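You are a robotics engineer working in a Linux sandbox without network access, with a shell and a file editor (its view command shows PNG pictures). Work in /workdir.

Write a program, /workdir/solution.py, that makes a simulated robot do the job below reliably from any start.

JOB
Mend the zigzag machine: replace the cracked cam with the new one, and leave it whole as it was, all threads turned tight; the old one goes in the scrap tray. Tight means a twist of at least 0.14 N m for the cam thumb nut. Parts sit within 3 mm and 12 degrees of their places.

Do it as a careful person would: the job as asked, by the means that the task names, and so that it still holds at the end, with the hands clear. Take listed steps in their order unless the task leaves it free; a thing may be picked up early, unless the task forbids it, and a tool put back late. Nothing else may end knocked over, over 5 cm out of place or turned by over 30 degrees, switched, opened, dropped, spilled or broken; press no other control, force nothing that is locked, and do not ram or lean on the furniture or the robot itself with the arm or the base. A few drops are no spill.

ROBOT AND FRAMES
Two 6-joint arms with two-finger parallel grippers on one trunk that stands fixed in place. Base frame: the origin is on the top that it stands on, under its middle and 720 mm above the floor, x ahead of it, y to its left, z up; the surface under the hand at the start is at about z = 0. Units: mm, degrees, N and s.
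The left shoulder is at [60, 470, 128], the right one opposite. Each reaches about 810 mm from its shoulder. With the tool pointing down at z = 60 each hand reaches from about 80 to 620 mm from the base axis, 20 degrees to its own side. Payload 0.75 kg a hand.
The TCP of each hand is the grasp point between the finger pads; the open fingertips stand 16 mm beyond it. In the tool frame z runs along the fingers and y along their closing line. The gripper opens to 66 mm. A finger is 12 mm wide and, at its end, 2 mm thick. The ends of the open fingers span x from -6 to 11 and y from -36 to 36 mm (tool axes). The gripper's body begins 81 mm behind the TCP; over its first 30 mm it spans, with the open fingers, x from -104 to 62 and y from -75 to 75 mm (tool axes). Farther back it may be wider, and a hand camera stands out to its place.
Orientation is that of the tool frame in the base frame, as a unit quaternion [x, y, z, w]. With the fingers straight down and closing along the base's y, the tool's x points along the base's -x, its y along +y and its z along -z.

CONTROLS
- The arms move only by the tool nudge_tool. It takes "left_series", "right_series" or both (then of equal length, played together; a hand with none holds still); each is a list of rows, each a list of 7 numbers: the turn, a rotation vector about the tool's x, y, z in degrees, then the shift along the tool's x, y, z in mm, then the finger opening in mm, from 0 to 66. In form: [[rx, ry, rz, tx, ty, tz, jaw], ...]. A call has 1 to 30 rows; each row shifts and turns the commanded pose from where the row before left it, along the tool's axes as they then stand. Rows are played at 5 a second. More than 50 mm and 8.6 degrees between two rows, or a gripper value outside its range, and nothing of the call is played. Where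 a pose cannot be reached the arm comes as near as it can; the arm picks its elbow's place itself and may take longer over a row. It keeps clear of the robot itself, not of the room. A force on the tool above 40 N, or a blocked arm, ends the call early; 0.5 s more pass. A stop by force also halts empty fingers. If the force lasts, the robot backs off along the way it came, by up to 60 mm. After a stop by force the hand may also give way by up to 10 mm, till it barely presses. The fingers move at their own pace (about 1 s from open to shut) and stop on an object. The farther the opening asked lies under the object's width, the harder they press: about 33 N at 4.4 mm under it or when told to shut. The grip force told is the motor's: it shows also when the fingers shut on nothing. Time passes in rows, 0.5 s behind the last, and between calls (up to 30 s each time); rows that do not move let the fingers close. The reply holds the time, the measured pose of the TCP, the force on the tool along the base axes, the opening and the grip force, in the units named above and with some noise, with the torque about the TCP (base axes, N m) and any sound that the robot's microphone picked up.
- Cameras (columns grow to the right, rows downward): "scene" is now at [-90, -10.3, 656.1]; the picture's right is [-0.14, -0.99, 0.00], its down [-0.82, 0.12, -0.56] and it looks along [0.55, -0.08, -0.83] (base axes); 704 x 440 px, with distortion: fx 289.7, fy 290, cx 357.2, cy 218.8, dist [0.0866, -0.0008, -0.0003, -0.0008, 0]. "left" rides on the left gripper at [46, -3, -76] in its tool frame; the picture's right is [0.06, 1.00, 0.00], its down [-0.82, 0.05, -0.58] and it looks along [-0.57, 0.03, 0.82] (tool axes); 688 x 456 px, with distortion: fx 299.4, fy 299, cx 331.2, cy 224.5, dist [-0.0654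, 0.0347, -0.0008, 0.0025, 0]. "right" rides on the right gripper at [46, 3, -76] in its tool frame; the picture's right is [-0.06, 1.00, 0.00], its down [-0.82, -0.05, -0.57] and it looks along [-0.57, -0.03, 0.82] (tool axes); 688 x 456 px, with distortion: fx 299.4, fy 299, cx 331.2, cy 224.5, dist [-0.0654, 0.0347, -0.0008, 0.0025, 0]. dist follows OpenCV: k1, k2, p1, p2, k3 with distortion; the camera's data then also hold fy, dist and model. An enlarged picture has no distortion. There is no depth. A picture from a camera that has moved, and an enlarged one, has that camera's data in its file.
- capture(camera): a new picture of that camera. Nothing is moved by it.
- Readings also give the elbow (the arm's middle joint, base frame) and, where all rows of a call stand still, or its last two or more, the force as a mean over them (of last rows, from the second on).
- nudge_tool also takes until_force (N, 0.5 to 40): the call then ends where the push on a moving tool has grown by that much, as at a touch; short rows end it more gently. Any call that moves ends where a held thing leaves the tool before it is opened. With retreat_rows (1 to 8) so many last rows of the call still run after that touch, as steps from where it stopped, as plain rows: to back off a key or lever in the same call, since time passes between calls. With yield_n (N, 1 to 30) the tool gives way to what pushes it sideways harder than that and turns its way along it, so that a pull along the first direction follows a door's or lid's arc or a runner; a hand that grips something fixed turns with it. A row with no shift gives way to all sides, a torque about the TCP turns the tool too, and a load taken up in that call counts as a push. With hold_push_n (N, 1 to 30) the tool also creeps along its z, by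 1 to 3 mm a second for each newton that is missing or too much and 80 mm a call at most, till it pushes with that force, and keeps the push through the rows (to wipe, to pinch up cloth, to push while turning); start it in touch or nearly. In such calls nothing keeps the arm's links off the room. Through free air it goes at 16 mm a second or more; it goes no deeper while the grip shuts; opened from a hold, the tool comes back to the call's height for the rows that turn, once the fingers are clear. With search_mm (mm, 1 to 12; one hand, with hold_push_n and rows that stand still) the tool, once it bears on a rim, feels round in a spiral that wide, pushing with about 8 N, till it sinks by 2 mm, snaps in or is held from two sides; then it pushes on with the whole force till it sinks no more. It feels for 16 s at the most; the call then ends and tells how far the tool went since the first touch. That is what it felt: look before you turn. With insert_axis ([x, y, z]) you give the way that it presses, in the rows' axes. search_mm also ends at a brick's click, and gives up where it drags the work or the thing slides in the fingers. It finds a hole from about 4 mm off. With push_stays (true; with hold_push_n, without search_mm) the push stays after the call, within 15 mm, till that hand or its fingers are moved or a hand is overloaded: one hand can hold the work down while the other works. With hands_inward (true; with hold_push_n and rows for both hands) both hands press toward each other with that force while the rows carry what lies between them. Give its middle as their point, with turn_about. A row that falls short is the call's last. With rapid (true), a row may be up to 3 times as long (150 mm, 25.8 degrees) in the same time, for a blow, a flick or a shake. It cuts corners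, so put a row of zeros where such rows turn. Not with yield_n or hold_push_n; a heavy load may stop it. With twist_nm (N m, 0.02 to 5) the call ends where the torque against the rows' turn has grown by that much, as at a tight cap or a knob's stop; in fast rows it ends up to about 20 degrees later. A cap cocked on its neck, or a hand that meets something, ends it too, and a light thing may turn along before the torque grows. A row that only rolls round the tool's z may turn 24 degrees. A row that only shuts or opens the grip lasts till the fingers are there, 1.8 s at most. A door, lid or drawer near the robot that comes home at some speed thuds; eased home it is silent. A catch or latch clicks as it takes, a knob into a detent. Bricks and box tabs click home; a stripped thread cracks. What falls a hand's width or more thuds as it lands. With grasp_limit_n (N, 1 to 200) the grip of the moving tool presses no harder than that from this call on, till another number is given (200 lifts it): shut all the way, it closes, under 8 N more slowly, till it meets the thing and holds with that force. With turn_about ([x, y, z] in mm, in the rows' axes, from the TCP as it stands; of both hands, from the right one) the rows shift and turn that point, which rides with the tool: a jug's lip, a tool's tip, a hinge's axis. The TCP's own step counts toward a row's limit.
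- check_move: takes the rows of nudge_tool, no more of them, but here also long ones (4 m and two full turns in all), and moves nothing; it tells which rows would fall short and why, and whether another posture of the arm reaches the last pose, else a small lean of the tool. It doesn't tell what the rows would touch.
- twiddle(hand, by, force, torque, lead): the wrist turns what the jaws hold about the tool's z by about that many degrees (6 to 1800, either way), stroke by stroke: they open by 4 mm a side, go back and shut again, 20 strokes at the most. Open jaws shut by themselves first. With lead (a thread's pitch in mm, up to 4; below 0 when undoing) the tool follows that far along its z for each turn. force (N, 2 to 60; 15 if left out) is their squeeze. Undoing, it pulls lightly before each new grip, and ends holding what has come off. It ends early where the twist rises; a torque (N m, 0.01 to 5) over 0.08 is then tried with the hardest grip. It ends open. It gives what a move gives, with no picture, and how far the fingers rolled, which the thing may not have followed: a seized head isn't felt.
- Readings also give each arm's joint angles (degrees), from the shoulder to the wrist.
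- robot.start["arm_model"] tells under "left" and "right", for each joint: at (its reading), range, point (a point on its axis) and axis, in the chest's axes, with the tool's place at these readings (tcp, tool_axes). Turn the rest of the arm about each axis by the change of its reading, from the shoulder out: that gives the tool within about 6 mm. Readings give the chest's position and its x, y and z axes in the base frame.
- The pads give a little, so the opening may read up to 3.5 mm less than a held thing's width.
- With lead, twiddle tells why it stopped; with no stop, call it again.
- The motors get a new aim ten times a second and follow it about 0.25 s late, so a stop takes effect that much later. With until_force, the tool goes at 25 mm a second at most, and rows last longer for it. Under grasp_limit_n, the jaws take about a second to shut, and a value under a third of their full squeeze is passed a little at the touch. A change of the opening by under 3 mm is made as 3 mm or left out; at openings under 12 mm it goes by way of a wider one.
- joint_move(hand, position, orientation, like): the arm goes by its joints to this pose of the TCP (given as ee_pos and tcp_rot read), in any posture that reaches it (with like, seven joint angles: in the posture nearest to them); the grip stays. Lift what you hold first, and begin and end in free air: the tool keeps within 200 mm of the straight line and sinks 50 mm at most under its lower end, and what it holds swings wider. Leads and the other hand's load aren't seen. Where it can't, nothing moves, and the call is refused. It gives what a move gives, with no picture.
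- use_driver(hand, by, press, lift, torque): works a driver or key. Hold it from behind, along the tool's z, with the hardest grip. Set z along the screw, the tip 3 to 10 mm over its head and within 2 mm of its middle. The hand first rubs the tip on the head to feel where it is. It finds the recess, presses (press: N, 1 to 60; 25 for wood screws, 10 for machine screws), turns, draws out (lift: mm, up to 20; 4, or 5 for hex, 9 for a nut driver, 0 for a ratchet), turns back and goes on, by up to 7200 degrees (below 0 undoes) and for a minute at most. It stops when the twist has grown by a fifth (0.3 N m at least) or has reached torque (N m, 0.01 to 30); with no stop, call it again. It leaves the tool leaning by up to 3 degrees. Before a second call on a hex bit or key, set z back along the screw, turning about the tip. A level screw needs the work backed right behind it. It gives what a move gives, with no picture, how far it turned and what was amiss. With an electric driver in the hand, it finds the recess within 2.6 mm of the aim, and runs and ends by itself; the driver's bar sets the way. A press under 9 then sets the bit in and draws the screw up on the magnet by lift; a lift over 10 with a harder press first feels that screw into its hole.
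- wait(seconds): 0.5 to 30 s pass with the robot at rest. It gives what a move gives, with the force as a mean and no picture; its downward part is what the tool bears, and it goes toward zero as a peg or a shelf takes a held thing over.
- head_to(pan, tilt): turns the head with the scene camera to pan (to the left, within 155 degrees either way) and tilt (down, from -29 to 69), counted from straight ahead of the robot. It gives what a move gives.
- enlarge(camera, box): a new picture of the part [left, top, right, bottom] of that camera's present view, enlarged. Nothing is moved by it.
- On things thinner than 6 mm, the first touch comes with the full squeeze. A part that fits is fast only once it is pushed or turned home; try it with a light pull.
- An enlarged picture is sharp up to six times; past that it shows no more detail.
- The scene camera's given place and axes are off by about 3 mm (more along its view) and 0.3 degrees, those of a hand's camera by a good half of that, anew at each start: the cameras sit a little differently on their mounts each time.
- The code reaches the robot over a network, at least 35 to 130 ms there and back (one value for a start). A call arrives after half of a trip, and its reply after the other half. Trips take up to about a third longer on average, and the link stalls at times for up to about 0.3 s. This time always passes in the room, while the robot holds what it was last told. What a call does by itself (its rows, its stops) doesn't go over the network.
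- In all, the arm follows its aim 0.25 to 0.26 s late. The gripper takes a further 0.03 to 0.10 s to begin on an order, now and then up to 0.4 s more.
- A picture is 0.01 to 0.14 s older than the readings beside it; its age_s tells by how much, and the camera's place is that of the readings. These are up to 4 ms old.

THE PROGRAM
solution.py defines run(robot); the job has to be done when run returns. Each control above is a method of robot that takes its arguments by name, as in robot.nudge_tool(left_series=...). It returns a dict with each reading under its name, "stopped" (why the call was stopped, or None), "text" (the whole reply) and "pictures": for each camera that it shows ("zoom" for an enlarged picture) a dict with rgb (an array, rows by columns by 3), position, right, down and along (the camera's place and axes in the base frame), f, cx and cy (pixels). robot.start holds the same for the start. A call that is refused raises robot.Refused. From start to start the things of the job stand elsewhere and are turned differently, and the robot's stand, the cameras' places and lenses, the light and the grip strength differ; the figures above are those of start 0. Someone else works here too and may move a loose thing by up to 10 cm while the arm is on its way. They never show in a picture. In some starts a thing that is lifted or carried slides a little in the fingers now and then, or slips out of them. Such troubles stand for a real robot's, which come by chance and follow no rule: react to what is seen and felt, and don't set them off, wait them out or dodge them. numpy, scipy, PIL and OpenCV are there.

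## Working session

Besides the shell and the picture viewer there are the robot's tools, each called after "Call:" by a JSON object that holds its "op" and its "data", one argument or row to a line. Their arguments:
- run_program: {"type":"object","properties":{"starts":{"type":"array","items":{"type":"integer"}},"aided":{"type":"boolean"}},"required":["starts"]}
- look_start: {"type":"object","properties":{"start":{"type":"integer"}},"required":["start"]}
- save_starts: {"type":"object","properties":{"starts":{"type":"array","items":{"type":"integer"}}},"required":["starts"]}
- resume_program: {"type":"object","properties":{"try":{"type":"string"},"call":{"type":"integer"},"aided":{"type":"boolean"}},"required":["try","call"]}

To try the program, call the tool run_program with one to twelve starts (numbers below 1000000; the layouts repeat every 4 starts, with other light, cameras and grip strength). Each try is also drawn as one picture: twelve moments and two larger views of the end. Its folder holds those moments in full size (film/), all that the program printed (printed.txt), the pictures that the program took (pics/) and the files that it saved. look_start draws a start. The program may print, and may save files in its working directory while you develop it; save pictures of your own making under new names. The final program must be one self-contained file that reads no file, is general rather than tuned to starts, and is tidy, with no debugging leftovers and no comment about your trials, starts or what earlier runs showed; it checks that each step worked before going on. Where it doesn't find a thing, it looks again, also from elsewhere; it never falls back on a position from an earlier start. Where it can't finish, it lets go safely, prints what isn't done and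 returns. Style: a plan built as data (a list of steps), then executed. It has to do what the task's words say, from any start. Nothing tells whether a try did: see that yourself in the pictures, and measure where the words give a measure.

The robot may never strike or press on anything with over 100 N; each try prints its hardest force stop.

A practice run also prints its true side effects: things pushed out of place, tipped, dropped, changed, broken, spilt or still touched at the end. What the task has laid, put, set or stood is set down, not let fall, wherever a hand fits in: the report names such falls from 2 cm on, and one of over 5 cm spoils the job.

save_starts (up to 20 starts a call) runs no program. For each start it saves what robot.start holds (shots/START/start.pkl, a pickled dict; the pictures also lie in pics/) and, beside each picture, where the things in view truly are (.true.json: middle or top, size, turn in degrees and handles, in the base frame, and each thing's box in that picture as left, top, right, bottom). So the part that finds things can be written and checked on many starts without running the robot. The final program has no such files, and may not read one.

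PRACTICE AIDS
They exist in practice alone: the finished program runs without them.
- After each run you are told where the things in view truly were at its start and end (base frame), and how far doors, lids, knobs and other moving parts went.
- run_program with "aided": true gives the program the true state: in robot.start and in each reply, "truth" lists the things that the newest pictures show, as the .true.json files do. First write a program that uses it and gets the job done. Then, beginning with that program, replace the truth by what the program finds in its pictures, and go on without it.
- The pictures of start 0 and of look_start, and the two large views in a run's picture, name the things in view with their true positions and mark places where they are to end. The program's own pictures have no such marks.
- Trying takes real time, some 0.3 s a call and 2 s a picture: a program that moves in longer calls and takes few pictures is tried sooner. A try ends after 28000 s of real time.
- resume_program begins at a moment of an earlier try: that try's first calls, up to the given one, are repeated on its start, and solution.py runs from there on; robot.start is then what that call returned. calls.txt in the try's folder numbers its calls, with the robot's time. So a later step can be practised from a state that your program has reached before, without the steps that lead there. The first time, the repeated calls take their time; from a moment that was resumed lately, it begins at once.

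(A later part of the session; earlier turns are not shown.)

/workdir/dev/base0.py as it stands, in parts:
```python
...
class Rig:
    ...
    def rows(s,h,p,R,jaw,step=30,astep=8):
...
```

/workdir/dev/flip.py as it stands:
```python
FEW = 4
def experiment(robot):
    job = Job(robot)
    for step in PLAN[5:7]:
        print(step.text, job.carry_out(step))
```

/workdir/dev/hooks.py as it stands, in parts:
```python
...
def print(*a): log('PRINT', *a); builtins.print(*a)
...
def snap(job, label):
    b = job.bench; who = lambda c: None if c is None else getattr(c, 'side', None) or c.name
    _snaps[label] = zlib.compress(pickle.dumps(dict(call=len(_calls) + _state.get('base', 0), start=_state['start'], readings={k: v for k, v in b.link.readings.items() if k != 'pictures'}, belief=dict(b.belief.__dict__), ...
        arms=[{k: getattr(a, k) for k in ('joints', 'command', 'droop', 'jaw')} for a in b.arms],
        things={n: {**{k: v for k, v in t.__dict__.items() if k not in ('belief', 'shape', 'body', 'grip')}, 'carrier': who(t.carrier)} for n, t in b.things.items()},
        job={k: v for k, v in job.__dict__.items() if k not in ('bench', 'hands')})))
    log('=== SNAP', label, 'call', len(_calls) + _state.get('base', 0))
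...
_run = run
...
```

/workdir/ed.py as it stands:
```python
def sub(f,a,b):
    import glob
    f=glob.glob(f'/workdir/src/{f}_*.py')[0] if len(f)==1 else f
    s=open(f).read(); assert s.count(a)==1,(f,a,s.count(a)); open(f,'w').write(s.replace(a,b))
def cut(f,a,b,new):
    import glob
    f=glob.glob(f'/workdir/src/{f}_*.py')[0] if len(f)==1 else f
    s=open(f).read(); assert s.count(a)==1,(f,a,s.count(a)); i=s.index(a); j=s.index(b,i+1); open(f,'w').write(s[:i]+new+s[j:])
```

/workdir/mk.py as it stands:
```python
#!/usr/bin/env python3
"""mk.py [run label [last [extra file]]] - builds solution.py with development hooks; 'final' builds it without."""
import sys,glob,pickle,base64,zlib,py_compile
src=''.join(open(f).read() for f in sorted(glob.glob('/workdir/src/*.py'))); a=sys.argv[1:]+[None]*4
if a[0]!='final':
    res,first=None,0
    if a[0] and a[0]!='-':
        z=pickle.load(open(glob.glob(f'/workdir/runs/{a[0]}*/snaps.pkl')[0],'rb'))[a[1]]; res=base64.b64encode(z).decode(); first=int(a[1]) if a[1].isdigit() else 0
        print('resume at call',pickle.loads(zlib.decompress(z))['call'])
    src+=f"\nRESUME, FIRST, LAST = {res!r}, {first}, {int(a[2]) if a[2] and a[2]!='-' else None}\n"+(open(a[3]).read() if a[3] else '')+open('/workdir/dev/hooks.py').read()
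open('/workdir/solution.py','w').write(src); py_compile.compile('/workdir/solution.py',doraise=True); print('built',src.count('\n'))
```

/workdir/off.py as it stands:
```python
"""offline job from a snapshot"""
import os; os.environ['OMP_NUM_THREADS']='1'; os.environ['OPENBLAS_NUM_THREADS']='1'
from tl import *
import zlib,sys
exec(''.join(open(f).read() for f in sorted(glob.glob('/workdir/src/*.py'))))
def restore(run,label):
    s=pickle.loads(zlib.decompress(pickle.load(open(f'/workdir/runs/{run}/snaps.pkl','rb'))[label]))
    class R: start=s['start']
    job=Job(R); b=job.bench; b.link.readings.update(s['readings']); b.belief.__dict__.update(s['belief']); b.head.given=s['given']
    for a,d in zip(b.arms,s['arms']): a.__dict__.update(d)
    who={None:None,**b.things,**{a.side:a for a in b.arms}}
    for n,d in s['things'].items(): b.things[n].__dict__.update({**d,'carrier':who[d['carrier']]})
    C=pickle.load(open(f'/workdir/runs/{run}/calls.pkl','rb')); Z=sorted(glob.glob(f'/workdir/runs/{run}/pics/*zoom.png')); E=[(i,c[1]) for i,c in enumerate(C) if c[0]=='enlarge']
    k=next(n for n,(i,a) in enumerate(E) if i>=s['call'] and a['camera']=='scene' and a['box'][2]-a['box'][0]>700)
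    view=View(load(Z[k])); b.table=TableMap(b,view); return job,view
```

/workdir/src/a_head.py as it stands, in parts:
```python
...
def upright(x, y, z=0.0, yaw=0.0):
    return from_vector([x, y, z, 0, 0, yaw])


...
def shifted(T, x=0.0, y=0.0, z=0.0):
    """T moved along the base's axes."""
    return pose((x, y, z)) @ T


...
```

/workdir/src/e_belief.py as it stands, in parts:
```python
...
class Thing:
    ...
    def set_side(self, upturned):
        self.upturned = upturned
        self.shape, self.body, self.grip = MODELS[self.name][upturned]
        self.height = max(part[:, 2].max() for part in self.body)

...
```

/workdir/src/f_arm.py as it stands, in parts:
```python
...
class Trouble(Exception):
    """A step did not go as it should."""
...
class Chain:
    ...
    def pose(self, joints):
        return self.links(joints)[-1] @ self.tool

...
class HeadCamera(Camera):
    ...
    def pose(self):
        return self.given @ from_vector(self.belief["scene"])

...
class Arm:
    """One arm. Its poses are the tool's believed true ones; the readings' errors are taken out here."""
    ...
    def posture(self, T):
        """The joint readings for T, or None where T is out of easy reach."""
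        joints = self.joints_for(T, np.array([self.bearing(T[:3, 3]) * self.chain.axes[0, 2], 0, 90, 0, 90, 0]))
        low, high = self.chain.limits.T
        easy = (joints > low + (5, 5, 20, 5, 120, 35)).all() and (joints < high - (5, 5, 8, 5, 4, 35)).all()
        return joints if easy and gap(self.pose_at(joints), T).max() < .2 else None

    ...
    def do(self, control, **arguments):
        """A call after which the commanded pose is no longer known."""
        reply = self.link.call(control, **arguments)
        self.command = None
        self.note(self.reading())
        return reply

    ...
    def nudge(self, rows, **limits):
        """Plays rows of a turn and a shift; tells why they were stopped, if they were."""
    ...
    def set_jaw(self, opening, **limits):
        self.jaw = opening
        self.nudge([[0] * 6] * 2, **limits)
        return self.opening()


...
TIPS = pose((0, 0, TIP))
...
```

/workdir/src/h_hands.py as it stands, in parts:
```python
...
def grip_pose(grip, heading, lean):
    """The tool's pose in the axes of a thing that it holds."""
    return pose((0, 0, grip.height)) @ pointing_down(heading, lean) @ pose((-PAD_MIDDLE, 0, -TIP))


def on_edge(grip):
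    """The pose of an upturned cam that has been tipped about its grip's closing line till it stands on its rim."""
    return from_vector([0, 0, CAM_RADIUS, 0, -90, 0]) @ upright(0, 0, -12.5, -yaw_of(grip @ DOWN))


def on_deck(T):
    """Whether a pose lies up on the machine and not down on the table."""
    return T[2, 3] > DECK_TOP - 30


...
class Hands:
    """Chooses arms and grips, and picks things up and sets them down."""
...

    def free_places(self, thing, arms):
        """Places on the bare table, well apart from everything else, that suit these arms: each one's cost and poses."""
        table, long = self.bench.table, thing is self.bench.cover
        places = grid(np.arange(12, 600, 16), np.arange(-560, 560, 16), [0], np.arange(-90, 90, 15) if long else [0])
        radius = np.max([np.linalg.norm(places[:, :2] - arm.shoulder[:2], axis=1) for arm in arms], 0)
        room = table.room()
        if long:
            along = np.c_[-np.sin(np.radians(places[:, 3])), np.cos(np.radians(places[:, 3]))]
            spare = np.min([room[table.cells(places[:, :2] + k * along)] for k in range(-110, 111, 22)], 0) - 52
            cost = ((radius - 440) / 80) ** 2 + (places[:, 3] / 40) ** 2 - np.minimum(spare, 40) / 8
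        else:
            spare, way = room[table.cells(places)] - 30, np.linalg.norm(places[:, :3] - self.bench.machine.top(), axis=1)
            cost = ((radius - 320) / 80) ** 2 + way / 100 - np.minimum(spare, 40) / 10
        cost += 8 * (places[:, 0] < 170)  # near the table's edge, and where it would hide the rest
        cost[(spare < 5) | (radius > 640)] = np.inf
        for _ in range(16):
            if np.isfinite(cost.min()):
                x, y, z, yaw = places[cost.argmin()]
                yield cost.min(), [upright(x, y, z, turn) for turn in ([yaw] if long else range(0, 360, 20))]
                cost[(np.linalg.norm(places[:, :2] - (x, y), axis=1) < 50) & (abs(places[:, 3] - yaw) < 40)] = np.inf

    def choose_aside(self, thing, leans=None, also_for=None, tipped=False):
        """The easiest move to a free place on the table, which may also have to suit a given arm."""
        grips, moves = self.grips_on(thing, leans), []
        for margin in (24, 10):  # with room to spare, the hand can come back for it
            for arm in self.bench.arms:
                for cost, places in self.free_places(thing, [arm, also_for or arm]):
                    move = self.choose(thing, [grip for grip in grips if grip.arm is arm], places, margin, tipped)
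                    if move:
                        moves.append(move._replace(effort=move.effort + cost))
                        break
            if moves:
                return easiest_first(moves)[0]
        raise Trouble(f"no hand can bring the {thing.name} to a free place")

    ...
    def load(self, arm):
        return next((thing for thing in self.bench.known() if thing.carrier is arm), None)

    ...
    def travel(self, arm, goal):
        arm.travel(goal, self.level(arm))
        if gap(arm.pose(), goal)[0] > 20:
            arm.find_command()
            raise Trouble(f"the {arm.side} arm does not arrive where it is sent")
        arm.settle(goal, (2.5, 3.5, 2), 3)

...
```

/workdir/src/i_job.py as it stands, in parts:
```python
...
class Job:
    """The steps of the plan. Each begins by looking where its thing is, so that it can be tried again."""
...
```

```bash
cd /workdir && awk '/STEP 6/{f=1} f' runs/053_start12/log.txt | grep -v "choose scallop cam None" | grep -E "STEP|choose|SHADE|PRINT|STOPPED|REFUSED|scallop cam by|set_jaw|PRESS" | cut -c1-260 | head -70
```

```text
[ 55] === STEP 6 put the scallop cam back t 390.2 cpu 11
[ 59]   see#26 scallop cam by scene: BAD sup 0.38 n 20 step [-3.6 -0.5 -4.6 -1.   0.4  2.5] m2 6.4  
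[ 60]   see#27 scallop cam by scene: BAD sup 0.19 n 12 step [-0.3  0.2 -0.   0.   0.1  1.9] m2 0.1  
[ 63] SHADE 0.41
[ 63]   see#30 scallop cam by scene: ok  sup 1.00 n 52 step [-0.  -0.1  0.1 -0.1 -0.  -5.8] m2 0.6 -> [570.1 257.6   0. ] yaw 90.2 tilt 0.0 TRUE [566.0, 260.0, 8.0] yaw 270.0 tilt 180 z [0.0, 16.0]
[ 66] choose scallop cam (np.float64(13.1), 'left', 'az', -120, 'lean', 24, array([364., 384.,   0., 160.,   0.])) cpu 0.1
[ 72]   see#31 scallop cam by left: ok  sup 0.80 n 43 step [ 1.3  1.2  5.3 -0.1 -0.  -0.5] m2 3.7 -> [569.8 257.6   0.2] yaw 89.6 tilt 0.0 TRUE [566.0, 260.0, 8.0] yaw 270.0 tilt 180 z [0.0, 16.0]
[ 75]   see#32 scallop cam by left: ok  sup 0.84 n 45 step [ 0.1  0.2  0.1 -0.  -0.  -0. ] m2 0.2 -> [569.7 257.6   0.2] yaw 89.5 tilt 0.0 TRUE [566.0, 260.0, 8.0] yaw 270.0 tilt 180 z [0.0, 16.0]
[ 81]   see#33 scallop cam by left: ok  sup 0.93 n 49 step [ 0.3 -0.   0.  -0.  -0.1 -0. ] m2 0.2 -> [569.7 257.6   0.2] yaw 89.5 tilt 0.1 TRUE [566.0, 260.0, 8.0] yaw 270.0 tilt 180 z [0.0, 16.0]
[ 82]   l set_jaw t=427 tips [569.3 254.5   7.7] [0] {} -> 43.6 T [0.03, -0.04, 0.09] q [ 35  47  61 -31  75 -81] F [-0.4, -0.1, 0.5] jaw 43.6/32.0
[ 83]   see#34 scallop cam by left: ok  sup 0.92 n 41 step [-0.2 -1.4  1.2 -0.1 -0.3  0.4] m2 4.2 -> [570.5 257.2   1.2] yaw 89.9 tilt 0.4 TRUE [566.0, 260.0, 9.0] yaw 270.0 tilt 180 z [1.0, 17.0]
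[ 88]   see#35 scallop cam by left: ok  sup 0.97 n 45 step [-1.1  0.4 -6.4 -0.7  0.7 -3.2] m2 20.0 -> [365.7 384.5  19.9] yaw 157.0 tilt 1.6 TRUE [362.0, 387.0, 27.0] yaw -24.0 tilt 179 z [19.0, 36.0]
[ 90] PRESS scallop cam to 0.0 depth 5 -> 0.9 TRUE [361.0, 385.0, 8.0] yaw -21.0 tilt 179 z [0.0, 17.0]
[ 92]   l set_jaw t=445 tips [367.2 380.7  14.3] [57] {} -> 57.4 T [-0.12, -0.1, 0.04] q [ 25  19 108 -16  75 -21] F [2.2, -1.2, -2.6] jaw 57.4/0.0
[ 94]   see#36 scallop cam by left: ok  sup 1.00 n 52 step [-1.2  0.3  1.1 -0.   0.1 -0.6] m2 0.3 -> [366.  382.1   0. ] yaw 159.1 tilt 0.0 TRUE [362.0, 385.0, 8.0] yaw -21.0 tilt 180 z [0.0, 16.0]
[ 94] PRINT put the scallop cam back: the scallop cam lay upside down
[ 96] === STEP 6 put the scallop cam back t 454.3 cpu 25
[100]   see#40 scallop cam by scene: ok  sup 0.96 n 50 step [ 0.9  0.1  0.  -0.   0.   0.2] m2 0.2 -> [365.3 382.3   0. ] yaw 159.3 tilt 0.0 TRUE [362.0, 385.0, 8.0] yaw -21.0 tilt 180 z [0.0, 16.0]
[103] choose scallop cam (np.float64(13.3), 'left', 'az', -66, 'lean', 36, array([494.17, 131.69,  22.  , 145.  ,  90.  ])) cpu 0.5
[105]   see#41 scallop cam by left: BAD sup 0.00 n 0 step [0. 0. 0. 0. 0. 0.] m2 0.0  TRUE [293.0, 342.0, 8.0] yaw -17.0 tilt 180 z [0.0, 16.0]
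[106]   see#42 scallop cam by left: BAD sup 0.00 n 0 step [0. 0. 0. 0. 0. 0.] m2 0.0  TRUE [290.0, 340.0, 8.0] yaw -17.0 tilt 180 z [0.0, 16.0]
[106] PRINT put the scallop cam back: the scallop cam is not where it was
[108] === STEP 6 put the scallop cam back t 472.4 cpu 30
[112]   see#46 scallop cam by scene: BAD sup 0.39 n 20 step [-3.6 -0.6 -4.7 -0.3  0.3  3. ] m2 6.0  
[113]   see#47 scallop cam by scene: BAD sup 0.19 n 12 step [-0.  -0.7  0.1 -0.6 -0.3  6. ] m2 1.3  
[115] SHADE 0.43
[115]   see#50 scallop cam by scene: ok  sup 0.95 n 49 step [-0.1  0.   0.1 -0.   0.  -4.7] m2 0.4 -> [293.  336.8   0. ] yaw 163.3 tilt 0.0 TRUE [290.0, 340.0, 8.0] yaw -17.0 tilt 180 z [0.0, 16.0]
[118] choose scallop cam (np.float64(1.5), 'left', 'az', -47, 'lean', 12, array([ 348.,  448.,    0., -160.,    0.])) cpu 0.1
[120]   see#51 scallop cam by left: ok  sup 1.00 n 52 step [-1.  -0.4  1.6 -0.1  0.2 -0.1] m2 0.6 -> [292.9 336.8   0.1] yaw 163.2 tilt 0.1 TRUE [290.0, 340.0, 8.0] yaw -17.0 tilt 180 z [0.0, 16.0]
[122]   see#52 scallop cam by left: ok  sup 1.00 n 52 step [-0.4 -0.5  0.  -0.1  0.  -0. ] m2 0.9 -> [292.9 336.9   0.1] yaw 163.1 tilt 0.1 TRUE [290.0, 340.0, 8.0] yaw -17.0 tilt 180 z [0.0, 16.0]
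[125]   see#53 scallop cam by left: ok  sup 1.00 n 52 step [-0.1 -0.3  0.1 -0.1  0.   0. ] m2 0.6 -> [292.9 336.9   0.1] yaw 163.1 tilt 0.1 TRUE [290.0, 340.0, 8.0] yaw -17.0 tilt 180 z [0.0, 16.0]
[126]   l set_jaw t=496 tips [294.9 334.9  10.7] [0] {} -> 43.6 T [0.09, 0.06, 0.03] q [ 29  -8 144   1  34 -26] F [2.3, -2.8, 1.4] jaw 43.6/32.1
[127]   see#54 scallop cam by left: ok  sup 0.98 n 45 step [ 0.1 -0.4 -0.  -0.2  0.1  0.2] m2 0.2 -> [293.1 337.2   0. ] yaw 163.3 tilt 0.3 TRUE [291.0, 340.0, 8.0] yaw -17.0 tilt 180 z [0.0, 16.0]
[131]   see#55 scallop cam by left: ok  sup 0.98 n 45 step [-0.1  0.1 -0.1  0.   0.2  0.1] m2 0.0 -> [348.7 449.1  27.6] yaw -159.7 tilt 0.4 TRUE [346.0, 452.0, 34.0] yaw 20.0 tilt 180 z [26.0, 42.0]
[133] PRESS scallop cam to 0.0 depth 5 -> 1.6 TRUE [349.0, 450.0, 8.0] yaw 19.0 tilt 180 z [0.0, 16.0]
[135]   l set_jaw t=513 tips [356.  447.1  13.1] [57] {} -> 57.4 T [0.05, 0.11, 0.09] q [  6  -6 140  -3  32 -10] F [4.1, -2.3, -4.0] jaw 57.4/0.0
[137]   see#56 scallop cam by left: ok  sup 1.00 n 52 step [-0.2  0.5  2.   0.   0.3 -0.7] m2 1.1 -> [351.3 447.8   0.1] yaw -160.6 tilt 0.0 TRUE [350.0, 450.0, 8.0] yaw 19.0 tilt 180 z [0.0, 16.0]
[137] PRINT put the scallop cam back: the scallop cam lay upside down
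[139] === STEP 6 put the scallop cam back t 520.5 cpu 42
[143]   see#60 scallop cam by scene: ok  sup 1.00 n 52 step [-1.   0.9  0.1 -0.   0.1 -0.2] m2 0.7 -> [352.5 447.3   0.2] yaw -160.8 tilt 0.0 TRUE [350.0, 450.0, 8.0] yaw 19.0 tilt 180 z [0.0, 16.0]
[146] choose scallop cam (np.float64(1.3), 'left', 'az', -11, 'lean', 12, array([284., 368.,   0., 180.,   0.])) cpu 0.1
[148]   see#61 scallop cam by left: ok  sup 0.98 n 51 step [-0.8  0.1  1.9  0.1  0.3  0.2] m2 0.8 -> [352.4 447.3   0.2] yaw -160.6 tilt 0.1 TRUE [350.0, 450.0, 8.0] yaw 19.0 tilt 180 z [0.0, 16.0]
[151]   see#62 scallop cam by left: ok  sup 1.00 n 52 step [-0.1 -0.5  0.1 -0.   0.   0.1] m2 0.6 -> [352.4 447.3   0.2] yaw -160.6 tilt 0.1 TRUE [350.0, 450.0, 8.0] yaw 19.0 tilt 180 z [0.0, 16.0]
[153]   see#63 scallop cam by left: ok  sup 1.00 n 52 step [-0.1 -0.4  0.2 -0.   0.   0.1] m2 1.1 -> [352.4 447.3   0.2] yaw -160.6 tilt 0.1 TRUE [350.0, 450.0, 8.0] yaw 19.0 tilt 180 z [0.0, 16.0]
[154]   l set_jaw t=537 tips [355.4 447.7  10. ] [0] {} -> 43.6 T [-0.11, 0.08, -0.07] q [  6  -5 139  -4  33  -9] F [-1.3, 1.7, 4.0] jaw 43.6/31.9
[155]   see#64 scallop cam by left: ok  sup 0.98 n 45 step [-0.5 -1.  -0.2 -0.2  0.2  0.1] m2 1.2 -> [352.6 448.2   0.2] yaw -160.5 tilt 0.2 TRUE [350.0, 451.0, 8.0] yaw 19.0 tilt 180 z [0.0, 16.0]
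[158]   see#65 scallop cam by left: ok  sup 1.00 n 46 step [-0.1  0.1 -0.2  0.   0.1 -0. ] m2 0.0 -> [285.1 369.5  27.3] yaw -179.7 tilt 0.7 TRUE [283.0, 373.0, 36.0] yaw 0.0 tilt 179 z [27.0, 44.0]
[160] PRESS scallop cam to 0.0 depth 5 -> 0.6 TRUE [284.0, 371.0, 8.0] yaw -3.0 tilt 180 z [0.0, 16.0]
[162]   l set_jaw t=552 tips [289.9 366.2  13.2] [57] {} -> 57.4 T [-0.1, -0.04, 0.09] q [ 26 -14 149  -4  32  -9] F [4.1, -3.3, -4.3] jaw 57.4/0.0
[164]   see#66 scallop cam by left: ok  sup 0.95 n 49 step [-2.3  0.9 -0.1 -0.1 -0.  -3.3] m2 0.6 -> [289.1 367.2  -0. ] yaw 176.9 tilt 0.0 TRUE [287.0, 370.0, 8.0] yaw -3.0 tilt 180 z [0.0, 16.0]
[164] PRINT put the scallop cam back: the scallop cam lay upside down
[166] PRINT put the scallop cam back False
```

```bash
cd /workdir && cat > /tmp/band.py <<'E'
import sys; sys.path.insert(0,'/workdir')
from off import *
s=pickle.loads(zlib.decompress(pickle.load(open('/workdir/runs/047_start12/snaps.pkl','rb'))['dnew cam']))
class R: start=s['start']
job=Job(R); b=job.bench; b.belief.__dict__.update(s['belief']); arm=b.arms[0]; cam=b.things['new cam']; cam.set_side(True)
def ok(T):
    j=arm.posture(T); return j is not None and abs(j[5])<=120 and arm.posture(shifted(T,z=20)) is not None
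for lean in (-36,-30):
  print('lean',lean)
  for r in range(200,660,40):
    P=upright(60+r,470,0)
    a=[h for h in range(-180,180,15) if ok(P@grip_pose(cam.grip,h,lean))]
    g=grip_pose(cam.grip,0,lean)
    t=[y for y in range(-180,180,20) if ok(upright(60+r,470,0,y)@on_edge(g)@g)]
    print(r,'pick',a,'tip',t)
E
python3 /tmp/band.py
```

```text
lean -36
200 pick [-150, -135, -120, -105, -90, -75, -60, -45, -30, -15, 0, 15, 30, 45, 60, 75, 90, 105, 120, 135, 150] tip []
240 pick [-165, -150, -135, -120, -105, -90, -75, -60, -45, -30, -15, 0, 15, 30, 45, 60, 75, 90, 105, 120, 135, 150, 165] tip []
280 pick [-165, -150, -135, -120, -105, -90, -75, -60, -45, -30, -15, 0, 15, 30, 45, 60, 75, 90, 105, 120, 135, 150, 165] tip []
320 pick [-150, -135, -120, -105, -90, -75, -60, -45, -30, -15, 0, 15, 30, 45, 60, 75, 90, 105, 120, 135, 150] tip []
360 pick [-150, -135, -120, -105, -90, -75, -60, -45, -30, -15, 0, 15, 30, 45, 60, 75, 90, 105, 120, 135, 150] tip []
400 pick [-150, -135, -120, -105, -90, -75, -60, -45, -30, -15, 0, 15, 30, 45, 60, 75, 90, 105, 120, 135, 150] tip []
440 pick [-150, -135, -120, -105, -90, -75, -60, -45, -30, -15, 0, 15, 30, 45, 60, 75, 90, 105, 120, 135, 150] tip []
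480 pick [-165, -150, -135, -120, -105, -90, -75, -60, -45, -30, 30, 45, 60, 75, 90, 105, 120, 135, 150, 165] tip []
520 pick [-150, -135, -120, -105, -90, -75, -60, 60, 75, 90, 105, 120, 135, 150] tip [-100, -80, -60, 40, 60, 80, 100]
560 pick [-150, -135, -120, -105, -90, 90, 105, 120, 135, 150] tip [-80, -60, -40, 40, 60, 80]
600 pick [-150, -135, -120, -105, 105, 120, 135, 150] tip [-60, -40, -20, 20, 40, 60]
640 pick [-135, -120, 120, 135] tip [-60, -40, -20, 20, 40, 60]
lean -30
200 pick [-165, -150, -135, -120, -105, -90, -75, -60, -45, -30, -15, 0, 15, 30, 45, 60, 75, 90, 105, 120, 135, 150, 165] tip []
240 pick [-165, -150, -135, -120, -105, -90, -75, -60, -45, -30, -15, 0, 15, 30, 45, 60, 75, 90, 105, 120, 135, 150, 165] tip []
280 pick [-165, -150, -135, -120, -105, -90, -75, -60, -45, -30, -15, 0, 15, 30, 45, 60, 75, 90, 105, 120, 135, 150] tip []
320 pick [-150, -135, -120, -105, -90, -75, -60, -45, -30, -15, 0, 15, 30, 45, 60, 75, 90, 105, 120, 135, 150] tip []
360 pick [-165, -150, -135, -120, -105, -90, -75, -60, -45, -30, -15, 0, 15, 30, 45, 60, 75, 90, 105, 120, 135, 150] tip []
400 pick [-150, -135, -120, -105, -90, -75, -60, -45, -30, -15, 0, 15, 30, 45, 60, 75, 90, 105, 120, 135, 150] tip []
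440 pick [-150, -135, -120, -105, -90, -75, -60, -45, -30, -15, 0, 15, 30, 45, 60, 75, 90, 105, 120, 135, 150] tip []
480 pick [-150, -135, -120, -105, -90, -75, -60, -45, -30, -15, 0, 15, 30, 45, 60, 75, 90, 105, 120, 135, 150] tip []
520 pick [-150, -135, -120, -105, -90, -75, -60, 60, 75, 90, 105, 120, 135, 150] tip [-100, 100]
560 pick [-135, -120, -105, -90, 90, 105, 120, 135] tip [-80, -60, 60, 80]
600 pick [-135, -120, -105, 105, 120, 135] tip [-60, -40, 40, 60]
640 pick [-135, -120, 120, 135] tip [-60, -40, -20, 20, 40, 60]
```

```bash
cd /workdir && python3 - <<'E'
import sys; sys.path.insert(0,'/workdir')
from ed import *
sub('h', """    def free_places(self, thing, arms):
        \"\"\"Places on the bare table, well apart from everything else, that suit these arms: each one's cost and poses.\"\"\"
""", """    def free_places(self, thing, arms, tipped):
        \"\"\"Places on the bare table, well apart from everything else, that suit these arms: each one's cost and poses.

        A hand can lean far enough to tip a cam only with its arm well stretched.
        \"\"\"
""")
sub('h', "cost = ((radius - 320) / 80) ** 2 + way / 100", "cost = ((radius - (560 if tipped else 320)) / 80) ** 2 + way / 100")
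sub('h', "self.free_places(thing, [arm, also_for or arm]):", "self.free_places(thing, [arm, also_for or arm], tipped):")
E
./mk.py 047_start12 "dnew cam" - dev/flip.py
```

```text
resume at call 349
built 1804
```

Call:
{"op": "resume_program", "data": {
  "try": "047_start12",
  "call": 349,
  "aided": true
}}

```text
start 12: the program ran to its end; ended at 624 s after 234 calls; force stops 0; side effects: zz cracked was dropped, not set down; picture: runs/054_start12/film.png
truly, at the start (base frame, mm): new cam middle [165.0, 320.0, 8.0], turned -65.0 degrees; top cover middle [195.0, 57.0, 230.0], turned -90.0 degrees; scrap tray top [145.0, -260.0, 4.0], turned -90.0 degrees; leaflet middle [411.0, -307.0, 133.0], turned -86.0 degrees; fabric bolt middle [360.0, -800.0, 203.0], turned -91.0 degrees; scrap tray middle [145.0, -260.0, 13.0], turned -90.0 degrees
truly, at the end (base frame, mm): new cam middle [195.0, 5.0, 211.0], turned -90.0 degrees; scallop cam middle [195.0, 5.0, 227.0], turned -90.0 degrees; top cover middle [508.0, 432.0, 40.0], turned -60.0 degrees; cam thumb nut middle [170.0, 35.0, 208.0], turned -101.0 degrees; cracked cam middle [185.0, -37.0, 205.0], turned -98.0 degrees; scrap tray top [145.0, -260.0, 4.0], turned -90.0 degrees; leaflet middle [411.0, -307.0, 133.0], turned -86.0 degrees; fabric bolt middle [360.0, -800.0, 203.0], turned -91.0 degrees; scrap tray middle [145.0, -260.0, 13.0], turned -90.0 degrees
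fit the new cam: the new cam does not go all the way down
fit the new cam True
put the scallop cam back: the scallop cam lay upside down
put the scallop cam back: the scallop cam is not where it was
put the scallop cam back True
```

```bash
cd /workdir && cat slips.py; python3 slips.py 2>&1 | tail -40; ls runs | cut -c1-3 | uniq -c | tr '\n' ' '
```

```text
import pickle,glob,sys,re
for d in sorted(glob.glob(f'runs/{sys.argv[1]}_start*')):
    C=pickle.load(open(d+'/calls.pkl','rb')); L=open(d+'/log.txt').read()
    for i,(c,k,r) in enumerate(C):
        if r.get('stopped') and 'held thing' in r['stopped']:
            s='left' if 'left_series' in k else 'right'; nxt=re.findall(r'by scene: ok.*(TRUE.*)',L[L.index('[%3d]'%(i+1)):])
            print(d[5:],i+1,'from',next(C[i-j][2][s+'_ee_pos'] for j in range(1,9) if s+'_ee_pos' in C[i-j][2]),'at',r[s+'_ee_pos'],len(k[s+'_series']),r['stopped'][:17],re.search(r'PRINT (.*?):',L[L.index('[%3d]'%(i+1)):])[1])
Traceback (most recent call last):
  File "/workdir/slips.py", line 2, in <module>
    for d in sorted(glob.glob(f'runs/{sys.argv[1]}_start*')):
                                      ~~~~~~~~^^^
IndexError: list index out of range
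      1 003       1 004       1 005       3 006       1 007       1 008       1 009       1 010       1 011       1 012       1 013       1 014       1 015       1 016       1 017       1 018       1 019       1 020       1 021       2 022       6 023       1 024      12 025      12 026      12 027       6 028      12 029       1 030      12 031      12 032       1 033       8 034       6 035      12 036       1 037       3 038       2 039       3 040      12 041      12 042      12 043       1 044      12 045       1 046      12 047       1 048       1 049       2 051       1 052       1 053       1 054 
```

```bash
cd /workdir && for f in runs/04[1235]_*/printed.txt runs/03*/printed.txt; do grep -H -v -E "^the nut holds|^Done" $f; done 2>/dev/null | cut -c1-220 | head -70; grep -h "LIES nut" runs/047_*/log.txt | cut -c1-250
```

```text
runs/041_start104/printed.txt:fit the new cam: the new cam is not where it was
runs/042_start120/printed.txt:fit the new cam: the new cam is not where it was
runs/043_start131/printed.txt:take the cover off: the left arm was stopped: stopped in row 6 (left hand): the held thing left the tool; the commanded pose is now the measured one
runs/043_start131/printed.txt:put the scallop cam back: the left arm was stopped: stopped in row 28 (left hand): the held thing left the tool; the commanded pose is now the measured one
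runs/043_start131/printed.txt:put the scallop cam back: the scallop cam is nowhere to be seen
runs/043_start131/printed.txt:put the scallop cam back: the scallop cam is nowhere to be seen
runs/043_start131/printed.txt:put the scallop cam back: the scallop cam is nowhere to be seen
runs/043_start131/printed.txt:put the scallop cam back: the scallop cam is nowhere to be seen
runs/043_start131/printed.txt:Not done: put the scallop cam back; screw the thumb nut on tight; put the cover back; see that the cracked cam still lies in the tray.
runs/043_start133/printed.txt:put the scallop cam back: the scallop cam is not where it was
runs/045_start140/printed.txt:take the scallop cam off: the left arm was stopped: stopped in row 7 (left hand): the held thing left the tool; the commanded pose is now the measured one
runs/045_start140/printed.txt:take the scallop cam off: the scallop cam is nowhere to be seen
runs/045_start140/printed.txt:take the scallop cam off: the scallop cam is nowhere to be seen
runs/045_start140/printed.txt:take the scallop cam off: the scallop cam is nowhere to be seen
runs/045_start140/printed.txt:take the scallop cam off: the scallop cam is nowhere to be seen
runs/045_start140/printed.txt:Not done: take the scallop cam off; lay the cracked cam in the scrap tray; fit the new cam; put the scallop cam back; screw the thumb nut on tight; put the cover back; see that the cracked c
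runs/045_start147/printed.txt:fit the new cam: the new cam is not where it was
runs/045_start148/printed.txt:put the scallop cam back: the scallop cam is not where it was
runs/031_start63/printed.txt:take the cover off: the left arm was stopped: stopped in row 14 (left hand): the held thing left the tool; the commanded pose is now the measured one
runs/031_start65/printed.txt:take the cover off: the left arm was stopped: stopped in row 15 (left hand): the held thing left the tool; the commanded pose is now the measured one
runs/031_start66/printed.txt:put the scallop cam back: the scallop cam is not where it was
runs/032_start71/printed.txt:take the cover off: the left arm was stopped: stopped in row 8 (left hand): the held thing left the tool; the commanded pose is now the measured one
runs/032_start79/printed.txt:take the scallop cam off: the left arm was stopped: stopped in row 5 (left hand): the held thing left the tool; the commanded pose is now the measured one
runs/032_start79/printed.txt:fit the new cam: the new cam is not where it was
runs/032_start80/printed.txt:put the scallop cam back: the scallop cam is not where it was
runs/033_start78/printed.txt:found [ 150.72 -257.21    4.08  -21.59    0.05] TRUE [151.0, -258.0, 12.0] yaw -22.0 tilt 0 z [4.0, 20.0]
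runs/034_start79/printed.txt:variant right arm
runs/034_start79/printed.txt:take the cover off: no hand can bring the cover to a free place
runs/034_start79/printed.txt:take the cover off: no hand can bring the cover to a free place
runs/034_start79/printed.txt:take the cover off: no hand can bring the cover to a free place
runs/034_start79/printed.txt:take the cover off: no hand can bring the cover to a free place
runs/034_start79/printed.txt:take the cover off: no hand can bring the cover to a free place
runs/034_start79/printed.txt:NOT done take the cover off
runs/034_start81/printed.txt:variant steep leans
runs/034_start82/printed.txt:variant steep leans
runs/034_start82/printed.txt:take the cover off: the left arm was stopped: stopped in row 15 (left hand): the held thing left the tool; the commanded pose is now the measured one
runs/034_start82/printed.txt:fit the new cam: the left arm was stopped: a pose is out of reach
runs/034_start83/printed.txt:variant steepest leans
runs/034_start84/printed.txt:variant right arm
runs/034_start84/printed.txt:take the cover off: no hand can bring the cover to a free place
runs/034_start84/printed.txt:take the cover off: no hand can bring the cover to a free place
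runs/034_start84/printed.txt:take the cover off: no hand can bring the cover to a free place
runs/034_start84/printed.txt:take the cover off: no hand can bring the cover to a free place
runs/034_start84/printed.txt:take the cover off: no hand can bring the cover to a free place
runs/034_start84/printed.txt:NOT done take the cover off
runs/034_start85/printed.txt:variant steep leans
runs/034_start86/printed.txt:variant steepest leans
runs/034_start87/printed.txt:variant steep leans
runs/034_start87/printed.txt:fit the new cam: the left arm was stopped: a pose is out of reach
runs/034_start87/printed.txt:fit the new cam: the left arm was stopped: a pose is out of reach
runs/034_start87/printed.txt:fit the new cam: the left arm was stopped: a pose is out of reach
runs/034_start87/printed.txt:fit the new cam: the left arm was stopped: a pose is out of reach
runs/034_start87/printed.txt:fit the new cam: the left arm was stopped: a pose is out of reach
runs/034_start87/printed.txt:NOT done fit the new cam
runs/035_start79/printed.txt:variant right arm
runs/035_start79/printed.txt:put the scallop cam back: no hand can bring the scallop cam to a free place
runs/035_start79/printed.txt:put the scallop cam back: no hand can bring the scallop cam to a free place
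runs/035_start79/printed.txt:put the scallop cam back: no hand can bring the scallop cam to a free place
runs/035_start79/printed.txt:put the scallop cam back: no hand can bring the scallop cam to a free place
runs/035_start79/printed.txt:put the scallop cam back: no hand can bring the scallop cam to a free place
runs/035_start79/printed.txt:NOT done put the scallop cam back
runs/035_start84/printed.txt:variant right arm
runs/035_start84/printed.txt:fit the new cam: the new cam is not where it was
runs/035_start84/printed.txt:put the scallop cam back: no hand can bring the scallop cam to a free place
runs/035_start84/printed.txt:put the scallop cam back: no hand can bring the scallop cam to a free place
runs/035_start84/printed.txt:put the scallop cam back: no hand can bring the scallop cam to a free place
runs/035_start84/printed.txt:put the scallop cam back: no hand can bring the scallop cam to a free place
runs/035_start84/printed.txt:put the scallop cam back: no hand can bring the scallop cam to a free place
runs/035_start84/printed.txt:NOT done put the scallop cam back
runs/035_start87/printed.txt:variant right arm
[239] LIES nut head {'name': 'cam thumb nut', 'centre': [195.0, 5.0, 245.0], 'size': [22.0, 22.0, 12.0], 'yaw': -84.0, 'tilt': 0, 'foot_top_z': [239.0, 251.0]}
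[220] LIES nut head {'name': 'cam thumb nut', 'centre': [195.0, 5.0, 245.0], 'size': [22.0, 22.0, 12.0], 'yaw': -72.0, 'tilt': 0, 'foot_top_z': [239.0, 251.0]}
[141] LIES nut head {'name': 'cam thumb nut', 'centre': [635.0, -8.0, 11.0], 'size': [22.0, 22.0, 12.0], 'yaw': -109.0, 'tilt': 90, 'foot_top_z': [-4.0, 27.0]}
[168] LIES nut head {'name': 'cam thumb nut', 'centre': [195.0, 5.0, 245.0], 'size': [22.0, 22.0, 12.0], 'yaw': -175.0, 'tilt': 0, 'foot_top_z': [239.0, 251.0]}
[140] LIES nut head {'name': 'cam thumb nut', 'centre': [170.0, 35.0, 208.0], 'size': [22.0, 22.0, 12.0], 'yaw': -101.0, 'tilt': 90, 'foot_top_z': [195.0, 221.0]}
[143] LIES nut head {'name': 'cam thumb nut', 'centre': [195.0, 5.0, 245.0], 'size': [22.0, 22.0, 12.0], 'yaw': -177.0, 'tilt': 0, 'foot_top_z': [239.0, 251.0]}
[170] LIES nut head {'name': 'cam thumb nut', 'centre': [166.0, 40.0, 208.0], 'size': [22.0, 22.0, 12.0], 'yaw': -146.0, 'tilt': 90, 'foot_top_z': [194.0, 222.0]}
[137] LIES nut head {'name': 'cam thumb nut', 'centre': [195.0, 5.0, 245.0], 'size': [22.0, 22.0, 12.0], 'yaw': -83.0, 'tilt': 0, 'foot_top_z': [239.0, 251.0]}
[138] LIES nut right None
[142] LIES nut right None
[246] LIES nut right None
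[216] LIES nut head {'name': 'cam thumb nut', 'centre': [195.0, 5.0, 245.0], 'size': [22.0, 22.0, 12.0], 'yaw': -84.0, 'tilt': 0, 'foot_top_z': [239.0, 251.0]}
```

```bash
cd /workdir && cat > dev/drop3.py <<'E'

def experiment(robot):
    rnd = np.random.default_rng(int(robot.start['pictures']['scene']['rgb'].sum()) + 1)
    st = dict(row=None); nudge = Arm.nudge; travel = Hands.travel
    todo = {('scallop cam', True), [('cracked cam', True), ('new cam', False), ('scallop cam', False)][rnd.integers(3)]}
    def my_travel(self, arm, goal):
        load = self.load(arm)
        key = load and (load.name, bool(on_deck(load.pose())))
        if key in todo:
            todo.discard(key); st.update(row=int(rnd.integers(4, 10)) if key[1] else -int(rnd.integers(3, 12)), width=load.grip.width, name=load.name)
        travel(self, arm, goal)
    def my_nudge(self, rows, **k):
        if st['row'] is None or not np.any(np.array(rows)[:, 3:]): return nudge(self, rows, **k)
        n = min(st['row'] % len(rows), len(rows) - 3); st['row'] = None
        series = [[*map(float, r), 0 if i < n - 1 else st['width'] + 6] for i, r in enumerate(rows[:n + 1])]
        self.do('nudge_tool', **{self.side + '_series': series}); self.set_jaw(0)
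        raise Trouble(f"DROPPED at {(self.pose() @ TIPS)[:3, 3].round()}")
    Hands.travel = my_travel; Arm.nudge = my_nudge
    carry = Job.carry_out; count = [0]
    stock = Job.take_stock
    def my_stock(self, thing):
        count[0] += 1; snap(self, f's{count[0]}'); return stock(self, thing)
    Job.take_stock = my_stock
    _run(robot)
E
./mk.py - - - dev/drop3.py
```

```text
built 1823
```

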